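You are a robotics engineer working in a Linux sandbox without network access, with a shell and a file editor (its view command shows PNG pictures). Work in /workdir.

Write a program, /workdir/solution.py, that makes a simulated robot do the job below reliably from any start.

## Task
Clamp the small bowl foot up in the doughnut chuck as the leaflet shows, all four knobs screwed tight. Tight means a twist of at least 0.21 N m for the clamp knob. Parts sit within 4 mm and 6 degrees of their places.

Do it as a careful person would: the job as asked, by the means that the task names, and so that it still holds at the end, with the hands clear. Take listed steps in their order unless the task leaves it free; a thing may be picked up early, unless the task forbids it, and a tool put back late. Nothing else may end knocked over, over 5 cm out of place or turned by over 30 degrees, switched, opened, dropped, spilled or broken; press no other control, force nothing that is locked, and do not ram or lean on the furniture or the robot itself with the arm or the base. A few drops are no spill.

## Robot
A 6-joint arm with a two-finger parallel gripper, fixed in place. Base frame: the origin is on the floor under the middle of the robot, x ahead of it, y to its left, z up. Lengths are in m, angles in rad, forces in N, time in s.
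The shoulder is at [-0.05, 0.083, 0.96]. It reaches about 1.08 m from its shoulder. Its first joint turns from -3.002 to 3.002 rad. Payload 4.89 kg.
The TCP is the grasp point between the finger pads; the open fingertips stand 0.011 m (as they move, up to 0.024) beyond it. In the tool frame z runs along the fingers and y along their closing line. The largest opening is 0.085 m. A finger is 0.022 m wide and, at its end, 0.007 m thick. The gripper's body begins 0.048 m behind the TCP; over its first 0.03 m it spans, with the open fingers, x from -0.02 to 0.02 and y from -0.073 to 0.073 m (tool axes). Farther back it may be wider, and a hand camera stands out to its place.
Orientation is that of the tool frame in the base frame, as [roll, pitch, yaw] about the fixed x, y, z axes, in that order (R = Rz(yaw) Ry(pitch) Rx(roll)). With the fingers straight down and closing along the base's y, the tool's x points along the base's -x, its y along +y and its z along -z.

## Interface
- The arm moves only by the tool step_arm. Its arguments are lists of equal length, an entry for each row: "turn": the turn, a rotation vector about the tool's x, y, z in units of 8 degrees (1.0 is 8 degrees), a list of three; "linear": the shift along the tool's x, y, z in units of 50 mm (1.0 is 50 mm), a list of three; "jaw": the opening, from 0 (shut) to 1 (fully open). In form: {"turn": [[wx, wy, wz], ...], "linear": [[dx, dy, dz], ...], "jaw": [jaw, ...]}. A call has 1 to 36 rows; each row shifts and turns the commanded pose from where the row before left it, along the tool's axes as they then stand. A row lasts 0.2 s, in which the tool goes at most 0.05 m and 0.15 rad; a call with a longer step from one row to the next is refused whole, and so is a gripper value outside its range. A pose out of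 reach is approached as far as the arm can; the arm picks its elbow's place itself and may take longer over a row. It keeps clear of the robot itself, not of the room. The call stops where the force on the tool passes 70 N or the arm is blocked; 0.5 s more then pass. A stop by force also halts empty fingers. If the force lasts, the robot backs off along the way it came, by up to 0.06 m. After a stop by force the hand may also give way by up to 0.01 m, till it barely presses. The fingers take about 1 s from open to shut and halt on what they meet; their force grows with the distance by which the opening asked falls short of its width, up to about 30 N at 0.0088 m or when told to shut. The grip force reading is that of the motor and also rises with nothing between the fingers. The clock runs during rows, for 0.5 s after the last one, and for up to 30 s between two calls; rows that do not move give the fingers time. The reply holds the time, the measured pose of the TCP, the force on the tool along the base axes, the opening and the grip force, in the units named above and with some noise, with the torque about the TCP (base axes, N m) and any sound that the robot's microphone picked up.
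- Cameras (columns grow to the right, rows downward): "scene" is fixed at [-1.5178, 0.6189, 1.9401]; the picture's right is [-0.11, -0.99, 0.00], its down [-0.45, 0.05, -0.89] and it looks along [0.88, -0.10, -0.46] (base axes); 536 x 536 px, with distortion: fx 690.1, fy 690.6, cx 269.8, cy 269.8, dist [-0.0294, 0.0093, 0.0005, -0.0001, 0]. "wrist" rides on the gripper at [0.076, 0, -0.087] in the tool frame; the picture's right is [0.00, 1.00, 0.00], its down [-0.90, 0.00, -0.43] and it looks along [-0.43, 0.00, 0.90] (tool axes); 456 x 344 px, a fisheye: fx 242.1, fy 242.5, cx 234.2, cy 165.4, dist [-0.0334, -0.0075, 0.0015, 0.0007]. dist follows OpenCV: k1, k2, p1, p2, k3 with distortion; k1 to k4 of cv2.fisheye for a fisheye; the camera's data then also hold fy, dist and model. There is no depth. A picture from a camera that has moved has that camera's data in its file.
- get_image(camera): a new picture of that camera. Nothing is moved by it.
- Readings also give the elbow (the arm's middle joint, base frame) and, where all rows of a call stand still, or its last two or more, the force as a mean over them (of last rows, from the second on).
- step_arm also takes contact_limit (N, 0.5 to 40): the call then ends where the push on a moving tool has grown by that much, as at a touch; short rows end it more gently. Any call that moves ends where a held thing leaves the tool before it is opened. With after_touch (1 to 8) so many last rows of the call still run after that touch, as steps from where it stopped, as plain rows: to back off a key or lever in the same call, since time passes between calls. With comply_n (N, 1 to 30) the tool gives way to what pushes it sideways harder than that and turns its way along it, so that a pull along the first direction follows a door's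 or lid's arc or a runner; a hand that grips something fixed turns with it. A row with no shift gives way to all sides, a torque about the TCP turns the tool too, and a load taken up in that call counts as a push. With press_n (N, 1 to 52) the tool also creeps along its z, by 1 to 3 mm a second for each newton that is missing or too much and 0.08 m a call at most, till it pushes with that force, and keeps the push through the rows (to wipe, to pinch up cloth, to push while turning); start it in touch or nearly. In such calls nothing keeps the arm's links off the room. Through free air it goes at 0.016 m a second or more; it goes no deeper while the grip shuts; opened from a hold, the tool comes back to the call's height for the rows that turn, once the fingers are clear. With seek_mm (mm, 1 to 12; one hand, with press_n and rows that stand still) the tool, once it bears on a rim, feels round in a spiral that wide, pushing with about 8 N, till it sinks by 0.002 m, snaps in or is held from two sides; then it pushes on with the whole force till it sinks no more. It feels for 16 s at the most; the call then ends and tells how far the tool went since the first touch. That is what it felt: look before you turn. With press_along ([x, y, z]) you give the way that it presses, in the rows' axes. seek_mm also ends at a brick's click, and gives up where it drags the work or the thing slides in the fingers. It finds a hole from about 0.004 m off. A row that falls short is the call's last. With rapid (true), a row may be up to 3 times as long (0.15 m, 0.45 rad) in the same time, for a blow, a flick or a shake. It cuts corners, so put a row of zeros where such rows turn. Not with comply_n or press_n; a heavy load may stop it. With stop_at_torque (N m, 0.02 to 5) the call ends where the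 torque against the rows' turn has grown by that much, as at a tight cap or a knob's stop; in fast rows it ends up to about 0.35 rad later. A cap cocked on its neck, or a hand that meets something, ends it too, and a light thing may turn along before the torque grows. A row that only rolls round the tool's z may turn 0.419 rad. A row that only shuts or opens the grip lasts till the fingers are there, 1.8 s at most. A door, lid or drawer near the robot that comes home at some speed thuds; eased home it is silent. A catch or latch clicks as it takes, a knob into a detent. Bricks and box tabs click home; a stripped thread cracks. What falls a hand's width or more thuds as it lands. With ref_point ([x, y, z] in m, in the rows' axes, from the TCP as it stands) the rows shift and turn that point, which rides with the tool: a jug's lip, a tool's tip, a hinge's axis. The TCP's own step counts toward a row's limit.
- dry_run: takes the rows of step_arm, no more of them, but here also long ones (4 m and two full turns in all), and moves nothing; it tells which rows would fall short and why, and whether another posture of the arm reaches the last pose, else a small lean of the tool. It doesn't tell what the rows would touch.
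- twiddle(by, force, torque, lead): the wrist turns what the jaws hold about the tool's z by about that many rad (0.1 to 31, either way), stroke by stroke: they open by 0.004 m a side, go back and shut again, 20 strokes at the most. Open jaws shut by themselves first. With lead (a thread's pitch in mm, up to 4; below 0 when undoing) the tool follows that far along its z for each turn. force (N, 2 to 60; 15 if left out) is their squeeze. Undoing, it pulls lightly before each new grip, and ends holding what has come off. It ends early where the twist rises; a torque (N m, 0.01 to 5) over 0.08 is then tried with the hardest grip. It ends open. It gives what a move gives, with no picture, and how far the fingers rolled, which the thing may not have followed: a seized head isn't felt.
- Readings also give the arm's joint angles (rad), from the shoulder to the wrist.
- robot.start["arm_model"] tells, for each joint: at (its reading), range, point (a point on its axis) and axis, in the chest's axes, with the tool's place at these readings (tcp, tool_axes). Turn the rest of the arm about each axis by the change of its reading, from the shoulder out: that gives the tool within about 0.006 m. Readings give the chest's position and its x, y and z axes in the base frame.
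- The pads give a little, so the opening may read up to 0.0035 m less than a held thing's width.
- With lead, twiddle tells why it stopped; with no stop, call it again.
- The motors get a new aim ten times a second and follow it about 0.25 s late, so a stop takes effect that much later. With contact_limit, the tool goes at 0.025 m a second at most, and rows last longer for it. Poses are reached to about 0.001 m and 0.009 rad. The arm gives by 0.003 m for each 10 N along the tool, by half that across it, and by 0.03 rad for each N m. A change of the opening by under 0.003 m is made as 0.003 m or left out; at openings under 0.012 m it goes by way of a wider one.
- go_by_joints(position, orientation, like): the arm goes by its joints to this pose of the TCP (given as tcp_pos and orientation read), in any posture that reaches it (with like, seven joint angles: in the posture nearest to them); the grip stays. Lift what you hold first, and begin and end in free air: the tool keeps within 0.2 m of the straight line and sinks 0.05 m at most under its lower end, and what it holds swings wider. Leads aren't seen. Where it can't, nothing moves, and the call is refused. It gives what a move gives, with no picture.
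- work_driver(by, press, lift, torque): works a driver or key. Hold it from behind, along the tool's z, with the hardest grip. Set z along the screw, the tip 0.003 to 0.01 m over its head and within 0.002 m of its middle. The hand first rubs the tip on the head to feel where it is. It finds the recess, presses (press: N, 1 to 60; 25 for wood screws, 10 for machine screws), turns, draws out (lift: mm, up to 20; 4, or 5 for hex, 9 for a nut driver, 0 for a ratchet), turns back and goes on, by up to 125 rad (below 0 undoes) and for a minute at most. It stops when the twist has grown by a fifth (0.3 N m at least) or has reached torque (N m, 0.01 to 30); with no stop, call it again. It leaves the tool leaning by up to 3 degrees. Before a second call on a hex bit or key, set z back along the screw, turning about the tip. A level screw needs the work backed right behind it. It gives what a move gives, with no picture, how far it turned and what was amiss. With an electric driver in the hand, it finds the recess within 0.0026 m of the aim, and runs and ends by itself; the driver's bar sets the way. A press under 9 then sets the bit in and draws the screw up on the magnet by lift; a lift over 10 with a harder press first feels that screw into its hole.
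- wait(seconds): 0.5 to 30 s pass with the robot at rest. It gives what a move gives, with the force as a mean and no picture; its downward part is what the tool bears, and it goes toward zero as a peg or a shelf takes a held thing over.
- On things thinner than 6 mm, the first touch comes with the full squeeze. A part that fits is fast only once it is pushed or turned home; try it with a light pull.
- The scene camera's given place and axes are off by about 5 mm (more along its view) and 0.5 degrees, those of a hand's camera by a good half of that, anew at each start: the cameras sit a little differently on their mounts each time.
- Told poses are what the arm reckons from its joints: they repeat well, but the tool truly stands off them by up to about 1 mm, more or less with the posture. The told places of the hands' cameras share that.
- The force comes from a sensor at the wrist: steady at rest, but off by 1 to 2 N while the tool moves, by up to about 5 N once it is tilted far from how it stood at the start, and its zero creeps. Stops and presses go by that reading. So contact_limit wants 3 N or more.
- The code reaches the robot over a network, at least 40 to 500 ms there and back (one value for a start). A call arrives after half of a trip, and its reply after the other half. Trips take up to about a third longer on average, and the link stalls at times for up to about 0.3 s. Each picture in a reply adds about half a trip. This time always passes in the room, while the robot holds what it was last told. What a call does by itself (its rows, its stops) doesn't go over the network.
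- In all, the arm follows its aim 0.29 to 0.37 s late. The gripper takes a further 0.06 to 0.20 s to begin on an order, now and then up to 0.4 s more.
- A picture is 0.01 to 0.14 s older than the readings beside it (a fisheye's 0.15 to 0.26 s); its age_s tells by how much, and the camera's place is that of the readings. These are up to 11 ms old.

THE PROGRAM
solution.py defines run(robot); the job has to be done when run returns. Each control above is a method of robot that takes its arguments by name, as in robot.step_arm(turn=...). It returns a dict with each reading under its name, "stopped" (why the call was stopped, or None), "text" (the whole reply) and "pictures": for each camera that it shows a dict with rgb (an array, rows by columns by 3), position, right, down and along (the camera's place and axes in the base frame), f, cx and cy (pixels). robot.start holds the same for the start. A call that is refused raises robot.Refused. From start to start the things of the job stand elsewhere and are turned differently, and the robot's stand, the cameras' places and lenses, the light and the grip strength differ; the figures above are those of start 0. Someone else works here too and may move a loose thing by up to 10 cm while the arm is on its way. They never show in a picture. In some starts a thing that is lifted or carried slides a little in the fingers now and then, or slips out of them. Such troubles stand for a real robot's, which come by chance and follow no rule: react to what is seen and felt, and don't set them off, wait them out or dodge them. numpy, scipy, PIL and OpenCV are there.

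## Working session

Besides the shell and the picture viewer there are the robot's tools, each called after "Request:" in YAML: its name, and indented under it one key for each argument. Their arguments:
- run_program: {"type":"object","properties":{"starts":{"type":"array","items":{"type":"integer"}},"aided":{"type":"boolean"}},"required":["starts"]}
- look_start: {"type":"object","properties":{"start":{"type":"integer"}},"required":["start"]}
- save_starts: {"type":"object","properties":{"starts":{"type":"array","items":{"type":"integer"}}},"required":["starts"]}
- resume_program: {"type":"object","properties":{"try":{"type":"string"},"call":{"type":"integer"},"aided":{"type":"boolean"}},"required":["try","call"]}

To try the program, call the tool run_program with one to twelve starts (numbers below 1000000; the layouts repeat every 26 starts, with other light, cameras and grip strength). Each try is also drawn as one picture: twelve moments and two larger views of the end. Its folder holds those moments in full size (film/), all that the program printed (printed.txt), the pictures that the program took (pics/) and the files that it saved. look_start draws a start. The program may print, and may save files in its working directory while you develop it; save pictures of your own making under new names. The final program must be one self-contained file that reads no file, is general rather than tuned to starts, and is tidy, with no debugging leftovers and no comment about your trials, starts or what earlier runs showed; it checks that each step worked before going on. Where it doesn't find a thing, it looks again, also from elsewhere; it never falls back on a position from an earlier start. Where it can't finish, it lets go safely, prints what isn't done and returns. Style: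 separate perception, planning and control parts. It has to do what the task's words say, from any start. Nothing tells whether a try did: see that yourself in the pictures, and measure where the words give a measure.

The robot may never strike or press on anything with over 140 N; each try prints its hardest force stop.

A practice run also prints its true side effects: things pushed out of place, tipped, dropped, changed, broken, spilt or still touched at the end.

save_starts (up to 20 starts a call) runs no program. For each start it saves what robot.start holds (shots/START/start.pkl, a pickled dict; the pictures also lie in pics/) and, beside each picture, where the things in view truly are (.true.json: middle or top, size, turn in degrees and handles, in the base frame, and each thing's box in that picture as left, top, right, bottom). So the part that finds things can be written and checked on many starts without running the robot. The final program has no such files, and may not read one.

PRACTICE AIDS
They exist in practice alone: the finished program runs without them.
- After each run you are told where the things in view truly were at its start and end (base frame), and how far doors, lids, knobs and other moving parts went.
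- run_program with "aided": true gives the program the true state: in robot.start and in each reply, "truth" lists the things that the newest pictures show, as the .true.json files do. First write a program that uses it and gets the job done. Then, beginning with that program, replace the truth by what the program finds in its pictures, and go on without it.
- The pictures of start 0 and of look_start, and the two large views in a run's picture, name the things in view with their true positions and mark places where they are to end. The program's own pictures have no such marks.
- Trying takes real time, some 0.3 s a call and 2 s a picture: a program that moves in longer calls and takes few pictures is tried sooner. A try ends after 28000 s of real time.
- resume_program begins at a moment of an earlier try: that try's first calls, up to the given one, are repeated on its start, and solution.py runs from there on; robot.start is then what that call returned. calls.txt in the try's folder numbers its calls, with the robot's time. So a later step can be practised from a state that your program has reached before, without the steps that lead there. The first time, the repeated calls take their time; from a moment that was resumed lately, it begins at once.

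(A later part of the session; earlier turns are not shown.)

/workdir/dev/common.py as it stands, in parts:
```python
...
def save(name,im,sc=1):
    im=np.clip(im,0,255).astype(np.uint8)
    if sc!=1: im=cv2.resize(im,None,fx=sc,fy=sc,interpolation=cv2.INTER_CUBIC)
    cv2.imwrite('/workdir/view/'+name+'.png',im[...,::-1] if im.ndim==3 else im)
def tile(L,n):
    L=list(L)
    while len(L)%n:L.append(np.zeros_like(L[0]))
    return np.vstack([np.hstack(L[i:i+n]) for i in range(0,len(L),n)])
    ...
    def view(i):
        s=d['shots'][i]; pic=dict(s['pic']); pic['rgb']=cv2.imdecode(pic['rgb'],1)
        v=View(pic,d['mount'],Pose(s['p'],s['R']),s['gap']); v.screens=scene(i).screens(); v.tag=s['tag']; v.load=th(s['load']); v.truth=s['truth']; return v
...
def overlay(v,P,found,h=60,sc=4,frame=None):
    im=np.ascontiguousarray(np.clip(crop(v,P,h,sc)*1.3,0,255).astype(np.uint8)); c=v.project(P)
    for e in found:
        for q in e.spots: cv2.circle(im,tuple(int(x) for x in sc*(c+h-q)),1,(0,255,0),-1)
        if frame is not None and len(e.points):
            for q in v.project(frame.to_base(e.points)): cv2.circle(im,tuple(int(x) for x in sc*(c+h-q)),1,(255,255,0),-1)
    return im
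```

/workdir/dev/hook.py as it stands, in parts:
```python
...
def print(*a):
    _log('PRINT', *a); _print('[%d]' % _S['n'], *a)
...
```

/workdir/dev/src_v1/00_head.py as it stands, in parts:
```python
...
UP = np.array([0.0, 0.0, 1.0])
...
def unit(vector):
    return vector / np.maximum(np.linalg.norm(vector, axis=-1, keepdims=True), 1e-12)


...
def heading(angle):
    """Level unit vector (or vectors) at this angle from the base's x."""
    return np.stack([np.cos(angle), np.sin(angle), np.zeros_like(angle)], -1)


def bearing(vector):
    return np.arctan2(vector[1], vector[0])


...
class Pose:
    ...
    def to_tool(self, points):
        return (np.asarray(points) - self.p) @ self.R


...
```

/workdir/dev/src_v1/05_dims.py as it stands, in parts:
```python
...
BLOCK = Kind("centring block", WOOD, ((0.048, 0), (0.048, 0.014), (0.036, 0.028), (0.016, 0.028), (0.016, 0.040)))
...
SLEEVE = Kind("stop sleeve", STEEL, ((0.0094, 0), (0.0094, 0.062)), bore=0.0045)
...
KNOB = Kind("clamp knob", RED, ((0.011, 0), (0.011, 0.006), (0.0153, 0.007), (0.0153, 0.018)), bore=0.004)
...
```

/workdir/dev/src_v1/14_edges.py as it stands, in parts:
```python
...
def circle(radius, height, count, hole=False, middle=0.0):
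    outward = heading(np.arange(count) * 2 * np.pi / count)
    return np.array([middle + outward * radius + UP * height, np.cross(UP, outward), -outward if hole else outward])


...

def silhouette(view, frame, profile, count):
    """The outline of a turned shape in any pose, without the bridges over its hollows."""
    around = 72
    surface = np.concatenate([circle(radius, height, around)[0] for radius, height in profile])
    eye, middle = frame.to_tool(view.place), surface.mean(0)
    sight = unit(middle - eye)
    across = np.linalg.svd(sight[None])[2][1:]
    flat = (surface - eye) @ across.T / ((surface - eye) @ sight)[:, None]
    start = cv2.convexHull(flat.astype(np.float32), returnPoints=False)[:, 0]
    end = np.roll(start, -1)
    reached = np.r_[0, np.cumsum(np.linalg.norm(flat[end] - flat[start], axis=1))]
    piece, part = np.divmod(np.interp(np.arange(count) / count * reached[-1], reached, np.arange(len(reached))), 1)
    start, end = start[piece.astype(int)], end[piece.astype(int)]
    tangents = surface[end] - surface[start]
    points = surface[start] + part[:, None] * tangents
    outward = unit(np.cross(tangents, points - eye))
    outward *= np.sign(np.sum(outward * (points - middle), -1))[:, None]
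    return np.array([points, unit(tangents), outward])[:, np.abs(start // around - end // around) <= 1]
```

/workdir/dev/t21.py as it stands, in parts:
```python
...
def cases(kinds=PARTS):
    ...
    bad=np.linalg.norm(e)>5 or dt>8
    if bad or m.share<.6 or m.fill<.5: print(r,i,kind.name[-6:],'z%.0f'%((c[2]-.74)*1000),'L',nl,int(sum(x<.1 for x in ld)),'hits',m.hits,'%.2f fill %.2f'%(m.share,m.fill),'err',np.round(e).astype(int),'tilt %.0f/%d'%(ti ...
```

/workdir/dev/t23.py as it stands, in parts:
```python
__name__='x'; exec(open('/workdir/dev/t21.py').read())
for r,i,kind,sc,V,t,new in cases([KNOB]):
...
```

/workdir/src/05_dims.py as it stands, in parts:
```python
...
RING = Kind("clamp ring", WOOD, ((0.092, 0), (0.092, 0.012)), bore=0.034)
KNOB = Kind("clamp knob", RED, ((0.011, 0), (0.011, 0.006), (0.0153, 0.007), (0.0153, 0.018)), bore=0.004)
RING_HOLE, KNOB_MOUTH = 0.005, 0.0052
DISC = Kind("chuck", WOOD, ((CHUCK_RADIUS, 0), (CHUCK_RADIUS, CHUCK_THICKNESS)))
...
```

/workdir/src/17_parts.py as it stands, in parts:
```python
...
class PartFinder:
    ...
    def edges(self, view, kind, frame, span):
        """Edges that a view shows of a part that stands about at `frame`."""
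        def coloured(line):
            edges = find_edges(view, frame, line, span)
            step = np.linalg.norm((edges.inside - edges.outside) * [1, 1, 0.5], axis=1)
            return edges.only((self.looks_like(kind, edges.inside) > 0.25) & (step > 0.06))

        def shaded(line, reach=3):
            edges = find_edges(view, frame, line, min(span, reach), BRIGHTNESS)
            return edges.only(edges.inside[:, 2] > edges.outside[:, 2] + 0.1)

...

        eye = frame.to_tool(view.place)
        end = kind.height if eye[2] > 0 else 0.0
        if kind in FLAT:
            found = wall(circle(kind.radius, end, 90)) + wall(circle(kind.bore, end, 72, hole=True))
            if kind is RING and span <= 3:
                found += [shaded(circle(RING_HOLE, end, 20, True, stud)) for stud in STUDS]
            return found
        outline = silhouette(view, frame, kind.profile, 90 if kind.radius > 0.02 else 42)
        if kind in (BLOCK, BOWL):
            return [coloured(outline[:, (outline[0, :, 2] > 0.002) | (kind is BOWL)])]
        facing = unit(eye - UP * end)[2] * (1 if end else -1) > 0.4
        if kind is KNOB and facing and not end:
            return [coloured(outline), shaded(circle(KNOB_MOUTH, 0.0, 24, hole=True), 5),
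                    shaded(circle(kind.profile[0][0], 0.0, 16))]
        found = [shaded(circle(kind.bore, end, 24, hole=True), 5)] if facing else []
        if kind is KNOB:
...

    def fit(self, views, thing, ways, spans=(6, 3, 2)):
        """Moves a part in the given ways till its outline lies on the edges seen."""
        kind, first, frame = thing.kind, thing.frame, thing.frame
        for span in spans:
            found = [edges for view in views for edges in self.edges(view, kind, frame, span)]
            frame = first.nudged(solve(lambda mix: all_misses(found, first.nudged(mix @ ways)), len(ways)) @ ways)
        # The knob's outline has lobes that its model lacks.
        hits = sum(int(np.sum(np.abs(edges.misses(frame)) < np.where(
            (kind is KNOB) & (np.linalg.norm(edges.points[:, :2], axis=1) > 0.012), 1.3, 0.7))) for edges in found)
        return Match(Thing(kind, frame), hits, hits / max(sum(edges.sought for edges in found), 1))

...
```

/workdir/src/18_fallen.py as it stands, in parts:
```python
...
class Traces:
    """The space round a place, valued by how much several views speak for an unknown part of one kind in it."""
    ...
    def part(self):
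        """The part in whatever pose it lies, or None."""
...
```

View /workdir/start0/pics/000_wrist.png

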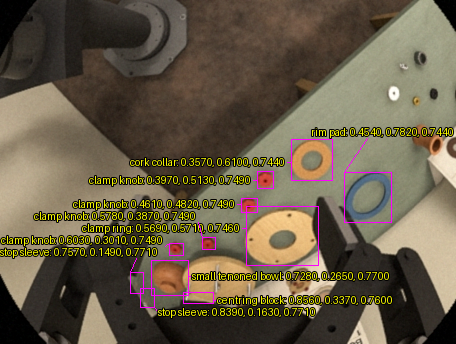

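```bash
cd /workdir && cat dev/collect.py; cat dev/p1.py | head -50; grep -E "TAKE|HELD|SEATED|PRINT|LOWER|ADJ|seek|search" runs/023_start58/log.txt | cut -c1-170 | head -120
```

```text
def _do(s):
    rng = np.random.default_rng(int(abs(s.start['tcp_pos'][0] * 1e4) + np.asarray(s.start['pictures']['wrist']['rgb']).sum()) % 100000)
    s.survey(); s.persist(s.clear_chuck_side, 2)
    k = int(rng.choice([0, 0, 1, 2, 3, 4, 4, 5, 5])); print('k', k)
    for kind in PARTS[:k]: s.persist(lambda: s.seat_all(kind), 2)
    for kind in PARTS[k:]:
        for thing in list(s.scene.loose_of(kind)):
            try:
                pick = s.planner.plan_seating(thing)
                if not pick: continue
                s.take(pick)
                goals = list(pick.goals)
                if kind in (SLEEVE, KNOB): q = int(rng.integers(len(goals) // 24)); goals = goals[24 * q:24 * q + 24]
                goal = s.planner.best_goal(s.planner.space(), kind, s.load.frame, goals) or goals[0]
                end = (goal @ s.load.frame.inverse()).shifted(UP * s.planner.entry(kind, goal))
                way = s.planner.space().route(s.arm.aim, end, s.arm.gap, s.load.surface())
                total = np.linalg.norm(np.diff([p.p for p in way], axis=0), axis=1).sum()
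                _INJ['at'] = total - (rng.uniform(0.002, min(total, 0.1 + kind.radius)) if rng.random() < 0.6 else rng.uniform(0.002, total))
                s.arm.travel(*way[1:])
            except Slipped:
                place = s.arm.pose.to_base(s.load.middle); s.load = None
                _log('DROP', kind.name, np.round(s.scene.bench.frame.to_tool(place), 3))
                s.arm.travel(Pose(at_height(s.arm.aim.p, max(1.02, s.arm.aim.p[2])), s.arm.aim.R)); s.arm.open_to(s.arm.OPEN)
                for swerve, lean in ((0, 0.3), (-1.5, 0.2), (1.5, 0.2), (0, -0.3)):
                    hand = Pose.hand([0, 0, 0], s.scene.bench.yaw + swerve, lean); axis = hand.R @ [-0.43, 0, 0.9]
                    eye = at_height(place, 0.8) - axis * (1.085 - 0.8) / -axis[2]
                    pose = s.kinematics.within_reach(hand.shifted(eye - hand.R @ [0.076, 0, -0.087]))
                    if s.planner.space().room(pose, 0.085) > 0.01:
                        s.arm.travel(pose); _dropview(s)
                for t in _S['truth']:
                    if _WORD[kind] in t['name'] and all(np.linalg.norm(q.middle - t['centre']) > 0.004 for q in s.scene.loose + s.scene.seated) and all(apart(c[0], t['centre']) > 0.002 for c in s.scene.clutter):
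                        _log('FELL', kind.name, np.round(s.scene.bench.frame.to_tool(t['centre']), 3), 'tilt', t['tilt'])
                        s.scene.clutter.append((at_height(t['centre'], 0.74), min(kind.radius, 0.03), t['centre'][2] - 0.73))
            except Trouble as e:
                print('trouble', e); _INJ['at'] = None
                if s.load: s.arm.open_to(s.arm.OPEN); s.load = None
def _dropview(s): s.look()
Job.do = _do
exec(open('/workdir/dev/common.py').read())
import copy
try: SC=pickle.load(open('/workdir/dev/scenes.pkl','rb'))
except FileNotFoundError:
    SC=[]
    for r in RUNS:
        S=scene_of(loadc(r)); SC.append(dict(b=S.finder.bench,bench=(S.bench.frame.p,S.bench.frame.R,S.bench.low,S.bench.high,S.bench.cards),chuck=(S.chuck.p,S.chuck.R),loose=[(PARTS.index(t.kind),t.frame.p,t.frame.R) for t in S.loose],clutter=S.clutter))
        print(r[-2:],np.round(S.bench.cards,2).tolist(),[(*np.round(S.bench.frame.to_tool(c[0])[:2],2).tolist(),round(c[1],3)) for c in S.clutter if S.bench.frame.to_tool(c[0])[1]<.68])
    pickle.dump(SC,open('/workdir/dev/scenes.pkl','wb'))
def mk(i):
    c=SC[i]; B=c['bench']; S=Scene(PartFinder(c['b']),Bench(Pose(B[0],B[1]),*B[2:]),Pose(*c['chuck'])); S.clutter=c['clutter']
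    S.loose=[Thing(PARTS[k],Pose(p,R)) for k,p,R in c['loose']]; return S
def lean(p): return round(np.degrees(angle_between(p.R[:,2],-UP)))
def simulate(S):
    P=Planner(KIN,S); log=[]; pose=Pose.hand(at_height(S.chuck.p,1.0),S.bench.yaw)
    def do(pk):
        nonlocal pose
        k=pk.thing.kind; P.space().route(pose,pk.hover,pk.gap); S.loose.remove(pk.thing); held=pk.grip.inverse()@pk.frame
        g=P.best_goal(P.space(),k,held,pk.goals); end=(g@held.inverse()).shifted(UP*P.entry(k,g))
        P.space().route(pk.exits[-1],end,HOLDS[k].width,Thing(k,held).surface()); pose=end
        (S.seated if pk.seats_it else S.loose).append(Thing(k,g))
        sl=apart(pk.exits[-1].p,pk.grip.p)
        if P.least<0 or lean(pk.grip) or sl>0 or not pk.seats_it: log.append('%s%s%d%s'%(NAMES[k],'' if pk.seats_it else '>',lean(pk.grip),'/s%d'%(sl*1000+.5) if sl>0 else '')+'!'*(P.least<0))
    for _ in range(8):
        pk=P.early_shift()
        if not pk: break
        log.append('early'); do(pk)
    for k in PARTS:
        n=0
        while S.free_seats(k):
            n+=1
            try: pk=P.next_pick(k)
            except Trouble: pk=None
            if not pk or n>9: log.append('STUCK %s %s'%(NAMES[k],[np.round(S.bench.frame.to_tool(t.middle)[:2],3).tolist() for t in S.loose_of(k)])); break
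            do(pk)
    return log
if __name__=='__main__':
  for i in [int(a) for a in sys.argv[1:]] or range(26):
    t0=time.time()
    try: log=simulate(mk(i))
    except Trouble as e: log=['TROUBLE',str(e)]
    print(i,'%.0fs'%(time.time()-t0),' '.join(log),flush=True)
 16   38.8 LOOK 7 search
 18   45.0 LOOK 8 search
 18   45.0 TAKE clamp knob [-0.087  0.085  0.009] tilt 0 lean 12 yaw -45 seats False cost 0.0010
 22   58.0 ADJ [ 0.7 -0.5  0. ] fit-true [ 0.1 -0.6  0. ] tilt 0 yaw -127.0
 28   70.7 HELD clamp knob moved [-0.1 -0.9 -0.5] hits 31 share 0.76 tilt 0.1 yaw 0.0 fit-true [ 0.6 -0.7  0.2] tilt 0 yaw -126.0
 30   77.7 LOWER True 0.4 mm
 32   81.8 TAKE centring block [-0.051 -0.306  0.02 ] tilt 0 lean 0 yaw -0 seats True cost -0.0100
 34   91.0 ADJ [-0.1  0.3  0. ] fit-true [ 0.5 -0.1  0. ] tilt 0 yaw 135.0
 40  103.7 HELD centring block moved [-0.   0.1  0.2] hits 29 share 0.83 tilt 0.1 yaw 0.0 fit-true [ 0.2  0.1 -0.1] tilt 0 yaw 135.0
 42  109.2 HELD centring block moved [-0.  -0.8  0.1] hits 20 share 0.57 tilt 0.1 yaw 0.0 fit-true [ 0.5 -0.3 -0.2] tilt 0 yaw 135.0
 46  120.3 LOWER True -0.3 mm
 48  128.0 TAKE rim pad [0.073 0.501 0.004] tilt 0 lean 0 yaw -0 seats True cost -0.0100
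 51  135.6 ADJ [-0.1  0.5  0. ] fit-true [ 0.6 -0.7  0. ] tilt 0 yaw 159.0
 57  148.0 HELD rim pad moved [-0.  -0.3 -0.7] hits 69 share 0.73 tilt 0.1 yaw 0.0 fit-true [ 0.2 -0.7  0.5] tilt 0 yaw 159.0
 59  155.8 HELD rim pad moved [ 0.5 -0.3 -0.3] hits 67 share 0.72 tilt 0.1 yaw 0.0 fit-true [ 0.  -1.2  0.5] tilt 0 yaw 159.0
 61  163.6 LOWER True 14.9 mm
 65  171.8 SEATED rim pad off [-0.7  0.5 -0.3] hits 68 share 0.92 tilt 0.4 yaw -0.0 fit-true [ 0.2 -0.6 -0.3] tilt 0 yaw 159.0
 65  171.8 TAKE bowl [-0.035 -0.156  0.03 ] tilt 0 lean 0 yaw -0 seats True cost -0.0100
 68  176.9 ADJ [ 0.4 -1.1  0. ] fit-true [ 0.4 -0.5  0. ] tilt 0 yaw -100.0
 74  189.5 HELD bowl moved [ 0.  -0.8 -0.6] hits 59 share 0.97 tilt 0.0 yaw -0.0 fit-true [-0.4 -1.2  0.9] tilt 0 yaw -100.0
 76  194.1 HELD bowl moved [ 0.5 -0.2 -0.4] hits 56 share 0.90 tilt 0.0 yaw -0.1 fit-true [-0.4 -0.9  0.5] tilt 0 yaw -100.0
 78  201.8 LOWER True 0.7 mm
 81  209.1 SEATED bowl off [0.6 0.2 0.6] hits 87 share 0.97 tilt 0.0 yaw -0.0 fit-true [-0.5 -0.9  0.6] tilt 0 yaw -100.0
 81  209.1 TAKE cork collar [-0.097  0.461  0.004] tilt 0 lean 0 yaw -0 seats True cost -0.0100
 84  217.7 ADJ [-0.1 -0.1  0. ] fit-true [ 0.3 -0.6  0. ] tilt 0 yaw 46.0
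 90  230.3 HELD cork collar moved [ 0.  -0.9 -0.2] hits 53 share 0.78 tilt 0.0 yaw -0.0 fit-true [-0.1 -0.9 -0.3] tilt 0 yaw 45.0
 92  237.8 HELD cork collar moved [ 0.  -0.1  0.3] hits 43 share 0.65 tilt 0.0 yaw -0.0 fit-true [ 0.5 -0.5 -0. ] tilt 0 yaw 45.0
 97  247.4 LOWER True 11.5 mm
101  252.9 SEATED cork collar off [-0.6  1.4 -0.1] hits 59 share 0.79 tilt 2.1 yaw -0.0 fit-true [-0.7 -0.7 -0.2] tilt 0 yaw 45.0
101  252.9 TAKE stop sleeve [-0.142  0.005  0.031] tilt 0 lean 0 yaw -0 seats True cost -0.0100
104  259.9 ADJ [ 1.2 -0.8  0. ] fit-true [-0.4 -0.6  0. ] tilt 0 yaw -109.0
110  272.6 HELD stop sleeve moved [-0.  -0.4 -0.7] hits 18 share 0.58 tilt 0.0 yaw -0.0 fit-true [-0.1  0.2  0.4] tilt 0 yaw -108.0
112  276.7 HELD stop sleeve moved [0.  0.3 0.1] hits 10 share 0.32 tilt 0.2 yaw 29.9 fit-true [-0.4 -0.4  0.2] tilt 0 yaw -78.0
114  284.8 LOWER True 0.8 mm
116  292.5 TAKE stop sleeve [ 0.04  -0.286  0.031] tilt 0 lean 0 yaw -0 seats True cost -0.0100
118  299.1 ADJ [ 0.2 -0.2  0. ] fit-true [ 0.2 -0.5  0. ] tilt 0 yaw -72.0
124  311.7 HELD stop sleeve moved [ 0.  -1.4 -0.3] hits 27 share 0.79 tilt 0.0 yaw 0.0 fit-true [ 0.8 -1.5  0.1] tilt 0 yaw -72.0
126  316.0 HELD stop sleeve moved [ 0.   0.3 -0.9] hits 17 share 0.53 tilt 0.1 yaw -14.8 fit-true [-0.  -1.1  1.1] tilt 0 yaw -87.0
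128  324.1 LOWER True 0.3 mm
130  331.8 TAKE stop sleeve [ 0.086 -0.22   0.031] tilt 0 lean 0 yaw -0 seats True cost -0.0100
132  335.7 ADJ [0.4 0.1 0. ] fit-true [ 0.  -0.1  0. ] tilt 0 yaw -92.0
138  348.3 HELD stop sleeve moved [-0.  -1.5  0.4] hits 20 share 0.62 tilt 0.3 yaw -0.0 fit-true [ 0.7  0.  -0.6] tilt 0 yaw -92.0
140  353.4 HELD stop sleeve moved [ 0.   0.6 -1.4] hits 17 share 0.52 tilt 0.2 yaw -15.0 fit-true [ 0.1 -0.4  0.4] tilt 0 yaw -107.0
143  362.8 LOWER True -0.7 mm
145  370.4 TAKE stop sleeve [ 0.09  -0.346  0.031] tilt 0 lean 12 yaw -75 seats True cost 0.0005
147  378.3 ADJ [-0.  -0.3  0. ] fit-true [ 0.9 -1.4  0. ] tilt 0 yaw 154.0
153  390.9 HELD stop sleeve moved [-0.1  0.5 -0.6] hits 28 share 0.80 tilt 0.1 yaw -0.0 fit-true [ 0.8 -0.5  0.8] tilt 0 yaw 154.0
155  398.6 HELD stop sleeve moved [0.1 0.3 0.7] hits 23 share 0.62 tilt 0.2 yaw 89.8 fit-true [ 0.6  0.9 -0.8] tilt 0 yaw -116.0
159  409.5 LOWER True -0.4 mm
161  417.0 TAKE clamp ring [0.036 0.225 0.006] tilt 0 lean 0 yaw -0 seats True cost -0.0100
164  424.6 ADJ [ 0.4 -0.5  0. ] fit-true [ 0.9 -1.2  0. ] tilt 0 yaw -45.0
170  437.0 HELD clamp ring moved [ 0.4 -0.4 -0.8] hits 92 share 0.69 tilt 0.2 yaw -0.5 fit-true [ 0.1 -0.7 -0.1] tilt 0 yaw -45.0
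172  442.3 HELD clamp ring moved [0.2 0.1 0.2] hits 99 share 0.74 tilt 0.3 yaw 0.0 fit-true [ 0.3 -0.7  0.9] tilt 0 yaw -45.0
177  452.1 LOWER True 1.0 mm
180  457.2 SEATED clamp ring off [0.6 0.6 0.5] hits 128 share 0.68 tilt 0.5 yaw -0.0 fit-true [-0.5 -0.5  0.5] tilt 0 yaw -45.0
180  457.2 TAKE clamp knob [-0.149  0.06   0.009] tilt 0 lean 0 yaw -0 seats True cost -0.0100
183  463.2 ADJ [ 0.3 -0.5  0. ] fit-true [ 0.6 -0.5  0. ] tilt 0 yaw 51.0
189  475.7 HELD clamp knob moved [-0.  -1.3 -1. ] hits 32 share 0.76 tilt 0.0 yaw 0.0 fit-true [ 0.2 -0.2  0.5] tilt 0 yaw 51.0
191  479.6 HELD clamp knob moved [0.  0.3 0.4] hits 30 share 0.71 tilt 0.0 yaw 0.0 fit-true [ 0.4 -0.3  0.5] tilt 0 yaw 51.0
193  483.6 LOWER True 8.7 mm
201  657.9 SEATED clamp knob off [ 0.2 -0.   1.3] hits 58 share 0.88 tilt 0.0 yaw -0.0 fit-true [ 0.  -1.1  0.2] tilt 0 yaw 33.0
201  657.9 TAKE clamp knob [-0.15   0.201  0.009] tilt 0 lean 0 yaw -0 seats True cost -0.0100
204  665.1 ADJ [ 1.1 -0.8  0. ] fit-true [ 0.9 -0.3  0. ] tilt 0 yaw 113.0
210  677.4 HELD clamp knob moved [-0.  -1.1 -0.7] hits 30 share 0.71 tilt 0.0 yaw 0.0 fit-true [ 0.9 -0.5  0.2] tilt 0 yaw 112.0
212  683.5 HELD clamp knob moved [0.  0.  0.2] hits 32 share 0.74 tilt 0.0 yaw 0.0 fit-true [ 0.7 -0.2  0. ] tilt 0 yaw 112.0
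214  687.5 LOWER True 8.4 mm
223  865.9 SEATED clamp knob off [0.1 0.2 1.7] hits 57 share 0.86 tilt 0.0 yaw -0.0 fit-true [ 0.  -1.   0.7] tilt 0 yaw 80.0
223  865.9 TAKE clamp knob [-0.127  0.261  0.009] tilt 0 lean 0 yaw -0 seats True cost -0.0100
226  873.0 ADJ [-0.1 -0.8  0. ] fit-true [ 0.  -0.7  0. ] tilt 0 yaw 46.0
231  886.6 PRINT Trying again: the fingers shut to 0 mm instead of 32 mm.
234  891.8 LOOK 51 search
234  891.8 TAKE clamp knob [-0.105  0.134  0.009] tilt 0 lean 0 yaw -0 seats True cost -0.0100
237  898.7 ADJ [-0.3  0.8  0. ] fit-true [ 0.1 -0.7  0. ] tilt 0 yaw -82.0
243  911.2 HELD clamp knob moved [ 0.  -0.3 -0.8] hits 34 share 0.81 tilt 0.0 yaw -0.0 fit-true [ 0.5 -0.3  1. ] tilt 0 yaw -81.0
245  915.3 HELD clamp knob moved [0.  0.1 0.1] hits 31 share 0.74 tilt 0.0 yaw -0.0 fit-true [ 0.9 -0.3  0.2] tilt 0 yaw -81.0
247  919.4 LOWER True 8.8 mm
257 1098.5 SEATED clamp knob off [0.2 0.4 0.8] hits 48 share 0.73 tilt 0.0 yaw -0.0 fit-true [ 0.1 -0.7 -0.3] tilt 0 yaw -159.0
257 1098.5 TAKE clamp knob [-0.052  0.235  0.009] tilt 0 lean 0 yaw -0 seats True cost -0.0100
260 1104.9 ADJ [ 0.3 -1.1  0. ] fit-true [ 0.8 -1.   0. ] tilt 0 yaw 47.0
266 1117.6 HELD clamp knob moved [ 0.  -0.4 -0.8] hits 37 share 0.88 tilt 0.0 yaw 0.0 fit-true [ 0.5 -0.6  0.7] tilt 0 yaw 47.0
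268 1121.5 HELD clamp knob moved [ 0.  -0.1 -0.2] hits 31 share 0.74 tilt 0.0 yaw 0.0 fit-true [-0.  -0.6  0.4] tilt 0 yaw 47.0
270 1125.5 LOWER True 9.1 mm
279 1306.4 SEATED clamp knob off [ 0.3 -0.   1. ] hits 49 share 0.74 tilt 0.0 yaw -0.0 fit-true [ 0.2 -1.1 -0. ] tilt 0 yaw -35.0
296 1395.8 PRINT Done: the bowl is clamped and all four knobs are tight.
```

```bash
cd /workdir && export OMP_NUM_THREADS=1 OPENBLAS_NUM_THREADS=1 && cp -r src dev/src_v2 && sed -i 's/RING_HOLE, KNOB_MOUTH = 0.005, 0.0052/RING_HOLE, KNOB_MOUTH = 0.005, 0.0044/; s/(0.0153, 0.018)), bore=0.004)/(0.0153, 0.018)), bore=0.0036)/' src/05_dims.py && (python3 dev/t21.py knob > /tmp/k.txt & python3 dev/t21.py sleeve > /tmp/s.txt; wait; cat /tmp/k.txt /tmp/s.txt); grep -h FELL runs/024_*/log.txt | grep -E "sleeve" | cut -c1-100
```

```text
65 66 p knob z16 L 1 0 hits 0 0.00 fill 0.00 err [ 87   2 108] tilt 28/90 2s BAD
65 72 p knob z16 L 2 2 hits 105 0.80 fill 0.43 err [-4 -2  5] tilt 87/90 4s BAD
66 60 p knob z9 L 1 1 hits 64 0.97 fill 0.27 err [1 0 0] tilt 0/0 2s 
69 51 p knob z9 L 1 3 hits 97 0.66 fill 0.45 err [0 0 0] tilt 180/180 5s 
69 57 p knob z65 L 2 4 hits 151 0.79 fill 0.44 err [ 0 -1  0] tilt 180/180 5s 
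71 65 p knob z16 L 2 4 hits 140 0.90 fill 0.10 err [ 2 -1 -1] tilt 90/92 5s 
65 24 sleeve z9 L 1 4 hits 86 0.52 fill 0.24 err [ 0 -1  0] tilt 90/90 2s 
65 30 sleeve z9 L 2 4 hits 53 0.32 fill 0.38 err [-1 -2  0] tilt 90/90 2s 
66 35 sleeve z9 L 1 0 hits 42 0.70 fill -0.18 err [69  8 39] tilt 82/90 2s BAD
66 48 sleeve z9 L 4 4 hits 47 0.28 fill 0.42 err [ 2 -1  0] tilt 90/90 2s 
67 28 sleeve z9 L 1 3 hits 59 0.47 fill 0.41 err [0 1 0] tilt 90/90 1s 
67 33 sleeve z9 L 2 4 hits 79 0.50 fill 0.46 err [0 2 0] tilt 90/90 2s 
67 39 sleeve z9 L 3 3 hits 38 0.38 fill 0.17 err [ 8 -1  0] tilt 90/90 1s BAD
68 32 sleeve z9 L 3 4 hits 47 0.28 fill 0.52 err [ 3 -1  0] tilt 90/90 2s 
68 38 sleeve z9 L 4 4 hits 42 0.25 fill 0.63 err [ 2 -1  0] tilt 90/90 2s 
68 50 sleeve z9 L 4 3 hits 34 0.32 fill 0.17 err [10 -1  0] tilt 90/90 1s BAD
69 26 sleeve z9 L 4 4 hits 72 0.53 fill 0.37 err [1 0 0] tilt 90/90 2s 
69 32 sleeve z9 L 6 4 hits 40 0.26 fill 0.24 err [-63  37   0] tilt 90/90 2s BAD
71 48 sleeve z9 L 3 3 hits 32 0.78 fill 0.12 err [ 2 -1  5] tilt 85/90 2s BAD
103  230.9 FELL stop sleeve [ 0.02  -0.246  0.009] tilt 90
124  280.2 FELL stop sleeve [-0.032 -0.177  0.009] tilt 90
145  326.9 FELL stop sleeve [-0.114  0.065  0.031] tilt 180
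166  373.6 FELL stop sleeve [ 0.089 -0.099  0.031] tilt 0
123  294.1 FELL stop sleeve [ 0.125 -0.278  0.009] tilt 90
123  294.1 FELL stop sleeve [-0.071  0.027  0.087] tilt 0
144  344.7 FELL stop sleeve [ 0.026 -0.125  0.031] tilt 0
173  419.1 FELL stop sleeve [-0.052 -0.203  0.009] tilt 90
173  419.1 FELL stop sleeve [ 0.122 -0.28   0.009] tilt 90
 98  251.0 FELL stop sleeve [-0.066 -0.2    0.009] tilt 90
119  302.0 FELL stop sleeve [-0.032 -0.143  0.009] tilt 90
138  351.2 FELL stop sleeve [ 0.066 -0.284  0.009] tilt 90
159  405.3 FELL stop sleeve [-0.061  0.035  0.087] tilt 0
140  341.3 FELL stop sleeve [-0.147 -0.073  0.009] tilt 90
161  392.6 FELL stop sleeve [-0.182 -0.026  0.009] tilt 90
182  442.7 FELL stop sleeve [ 0.021 -0.091  0.087] tilt 0
201  481.8 FELL stop sleeve [ 0.135 -0.219  0.009] tilt 90
105  248.2 FELL stop sleeve [-0.072 -0.278  0.009] tilt 90
105  248.2 FELL stop sleeve [-0.015 -0.28   0.009] tilt 90
126  300.1 FELL stop sleeve [0.08  0.091 0.009] tilt 90
147  350.1 FELL stop sleeve [-0.017 -0.109  0.031] tilt 0
107  275.0 FELL stop sleeve [-0.34   0.009 -0.709] tilt 180
128  328.8 FELL stop sleeve [-0.05  -0.072  0.087] tilt 0
149  382.0 FELL stop sleeve [-0.018 -0.111  0.031] tilt 0
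170  441.4 FELL stop sleeve [ 0.027 -0.304  0.031] tilt 0
133  337.2 FELL stop sleeve [ 0.007 -0.168  0.05 ] tilt 0
154  386.7 FELL stop sleeve [ 0.099 -0.11   0.031] tilt 0
175  440.1 FELL stop sleeve [ 0.054 -0.08   0.009] tilt 90
175  440.1 FELL stop sleeve [ 0.131 -0.137  0.009] tilt 90
196  497.7 FELL stop sleeve [-0.118 -0.125  0.031] tilt 0
```

```bash
cd /workdir && export OMP_NUM_THREADS=1 OPENBLAS_NUM_THREADS=1 && cat > dev/t22.py <<'E'
__name__='x'; exec(open('/workdir/dev/t21.py').read())
want={tuple(a.split(':')) for a in sys.argv[1:]}; L=[]
for r,i,kind,sc,V,t,new in cases():
    if (r,str(i)) not in want: continue
    c=np.array(t['centre']); m=Traces(kind,V,sc,c+[0.015,-0.01,0]).part(); print(r,i,t['size'],t['tilt'],t['yaw'])
    for v in (V*2)[:4]:
        h=22 if kind is KNOB else 32
        L.append(overlay(v,c,sc.finder.edges(v,kind,m.thing.frame,2)[:0],h,220/2/h)[:220,:220])
save('a',tile([cv2.resize(x,(220,220)) for x in L],8))
E
python3 dev/t22.py 65:30 66:48 67:39 68:32 68:50 69:32 71:48 67:33
```

```text
65 30 [0.019, 0.019, 0.062] 90 22.0
66 48 [0.019, 0.019, 0.062] 90 14.0
67 33 [0.019, 0.019, 0.062] 90 123.0
67 39 [0.019, 0.019, 0.062] 90 -18.0
68 32 [0.019, 0.019, 0.062] 90 171.0
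68 50 [0.019, 0.019, 0.062] 90 -87.0
69 32 [0.019, 0.019, 0.062] 90 -46.0
71 48 [0.019, 0.019, 0.062] 90 -131.0
```

View /workdir/view/a.png

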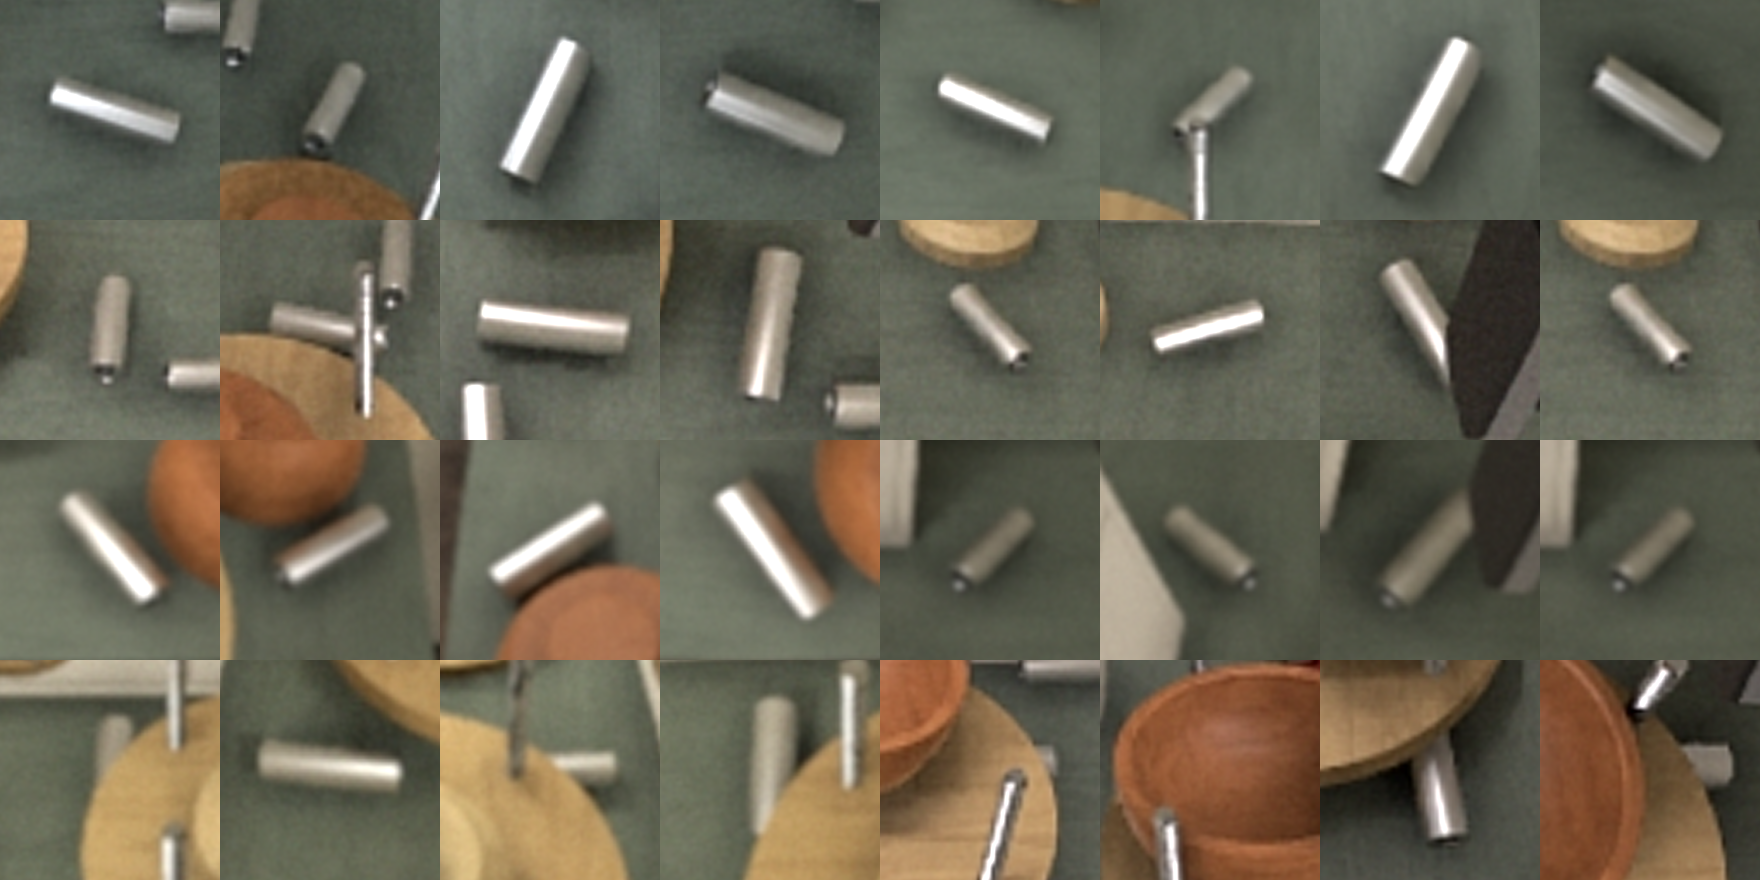

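```bash
cd /workdir && export OMP_NUM_THREADS=1 OPENBLAS_NUM_THREADS=1 && python3 - <<'E'
import re
p='src/14_edges.py'; s=open(p).read()
s=s.replace('''def silhouette(view''','''def bright_band(view, frame, kind):
    """The outline of what shines on a steel tube that lies on its side: the band that mirrors the room above."""
    middle = bearing(unit(frame.to_tool(view.place) * [1, 1, 0]) + frame.R[2])
    normals = heading(middle + np.linspace(-0.9, 0.9, 9))
    around, heights = np.cross(UP, normals), np.linspace(0.06, 0.94, 12) * kind.height
    ends = [(normals[index] * kind.radius + UP * height, around[index], way * UP)
            for height, way in ((0, -1), (kind.height, 1)) for index in range(1, 8)]
    sides = [(normals[index] * kind.radius + UP * height, UP, way * around[index])
             for index, way in ((0, -1), (-1, 1)) for height in heights]
    return np.swapaxes(ends + sides, 0, 1)


def silhouette(view''')
open(p,'w').write(s)
p='src/17_parts.py'; s=open(p).read()
old=s[s.index("        outline = silhouette(view"):s.index("    def fit(self")]
new='''        if kind is SLEEVE and abs(frame.R[2, 2]) < 0.7:
            return [shaded(bright_band(view, frame, kind), span)]
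        if kind is SLEEVE:
            return [shaded(circle(kind.bore, end, 24, hole=True), 5), shaded(circle(kind.radius, end, 40), 4)]
        outline = silhouette(view, frame, kind.profile, 42 if kind is KNOB else 90)
        found = [coloured(outline[:, (outline[0, :, 2] > 0.002) | (kind is not BLOCK)])]
        if kind is KNOB and abs(unit(eye - UP * end)[2]) > 0.4 and not 0 < eye[2] < end:
            found.append(shaded(circle(kind.bore if end else KNOB_MOUTH, end, 24, hole=True), 5))
            found += [] if end else [shaded(circle(kind.profile[0][0], 0.0, 16))]
        return found

'''
s=s.replace(old,new).replace(" and not 0 < eye[2] < end","")
open(p,'w').write(s)
p='src/18_fallen.py'; s=open(p).read()
open(p,'w').write(s)
E
sed -i 's/if bad or m.share<.6 or m.fill<.5:/if bad or m.share<.6 or m.fill<.5 or kind is SLEEVE:/' dev/t21.py; python3 dev/t21.py sleeve
```

```text
65 24 sleeve z9 L 1 4 hits 107 0.70 fill 0.24 err [-1 -1  0] tilt 90/90 2s 
65 30 sleeve z9 L 2 4 hits 119 0.78 fill 0.36 err [ 0 -2  0] tilt 90/90 2s 
66 35 sleeve z9 L 1 0 hits 25 0.43 fill -0.27 err [49 12 44] tilt 73/90 2s BAD
66 48 sleeve z9 L 4 4 hits 127 0.84 fill 0.43 err [ 2 -1  0] tilt 90/90 2s 
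67 28 sleeve z9 L 1 3 hits 81 0.71 fill 0.42 err [1 1 0] tilt 90/90 1s 
67 33 sleeve z9 L 2 4 hits 99 0.65 fill 0.38 err [1 0 0] tilt 90/90 2s 
67 39 sleeve z9 L 3 3 hits 66 0.71 fill 0.32 err [2 1 0] tilt 90/90 1s 
68 32 sleeve z9 L 3 4 hits 107 0.70 fill 0.60 err [ 2 -1  0] tilt 90/90 2s 
68 38 sleeve z9 L 4 4 hits 115 0.76 fill 0.64 err [ 2 -1  0] tilt 90/90 2s 
68 50 sleeve z9 L 4 3 hits 74 0.76 fill 0.12 err [ 0 -1  0] tilt 90/90 2s 
69 26 sleeve z9 L 4 4 hits 98 0.78 fill 0.35 err [-1  0  0] tilt 90/90 2s 
69 32 sleeve z9 L 6 4 hits 24 0.16 fill 0.35 err [-64  20   0] tilt 90/90 2s BAD
71 48 sleeve z9 L 3 3 hits 36 0.86 fill 0.11 err [3 0 1] tilt 91/90 2s 
```

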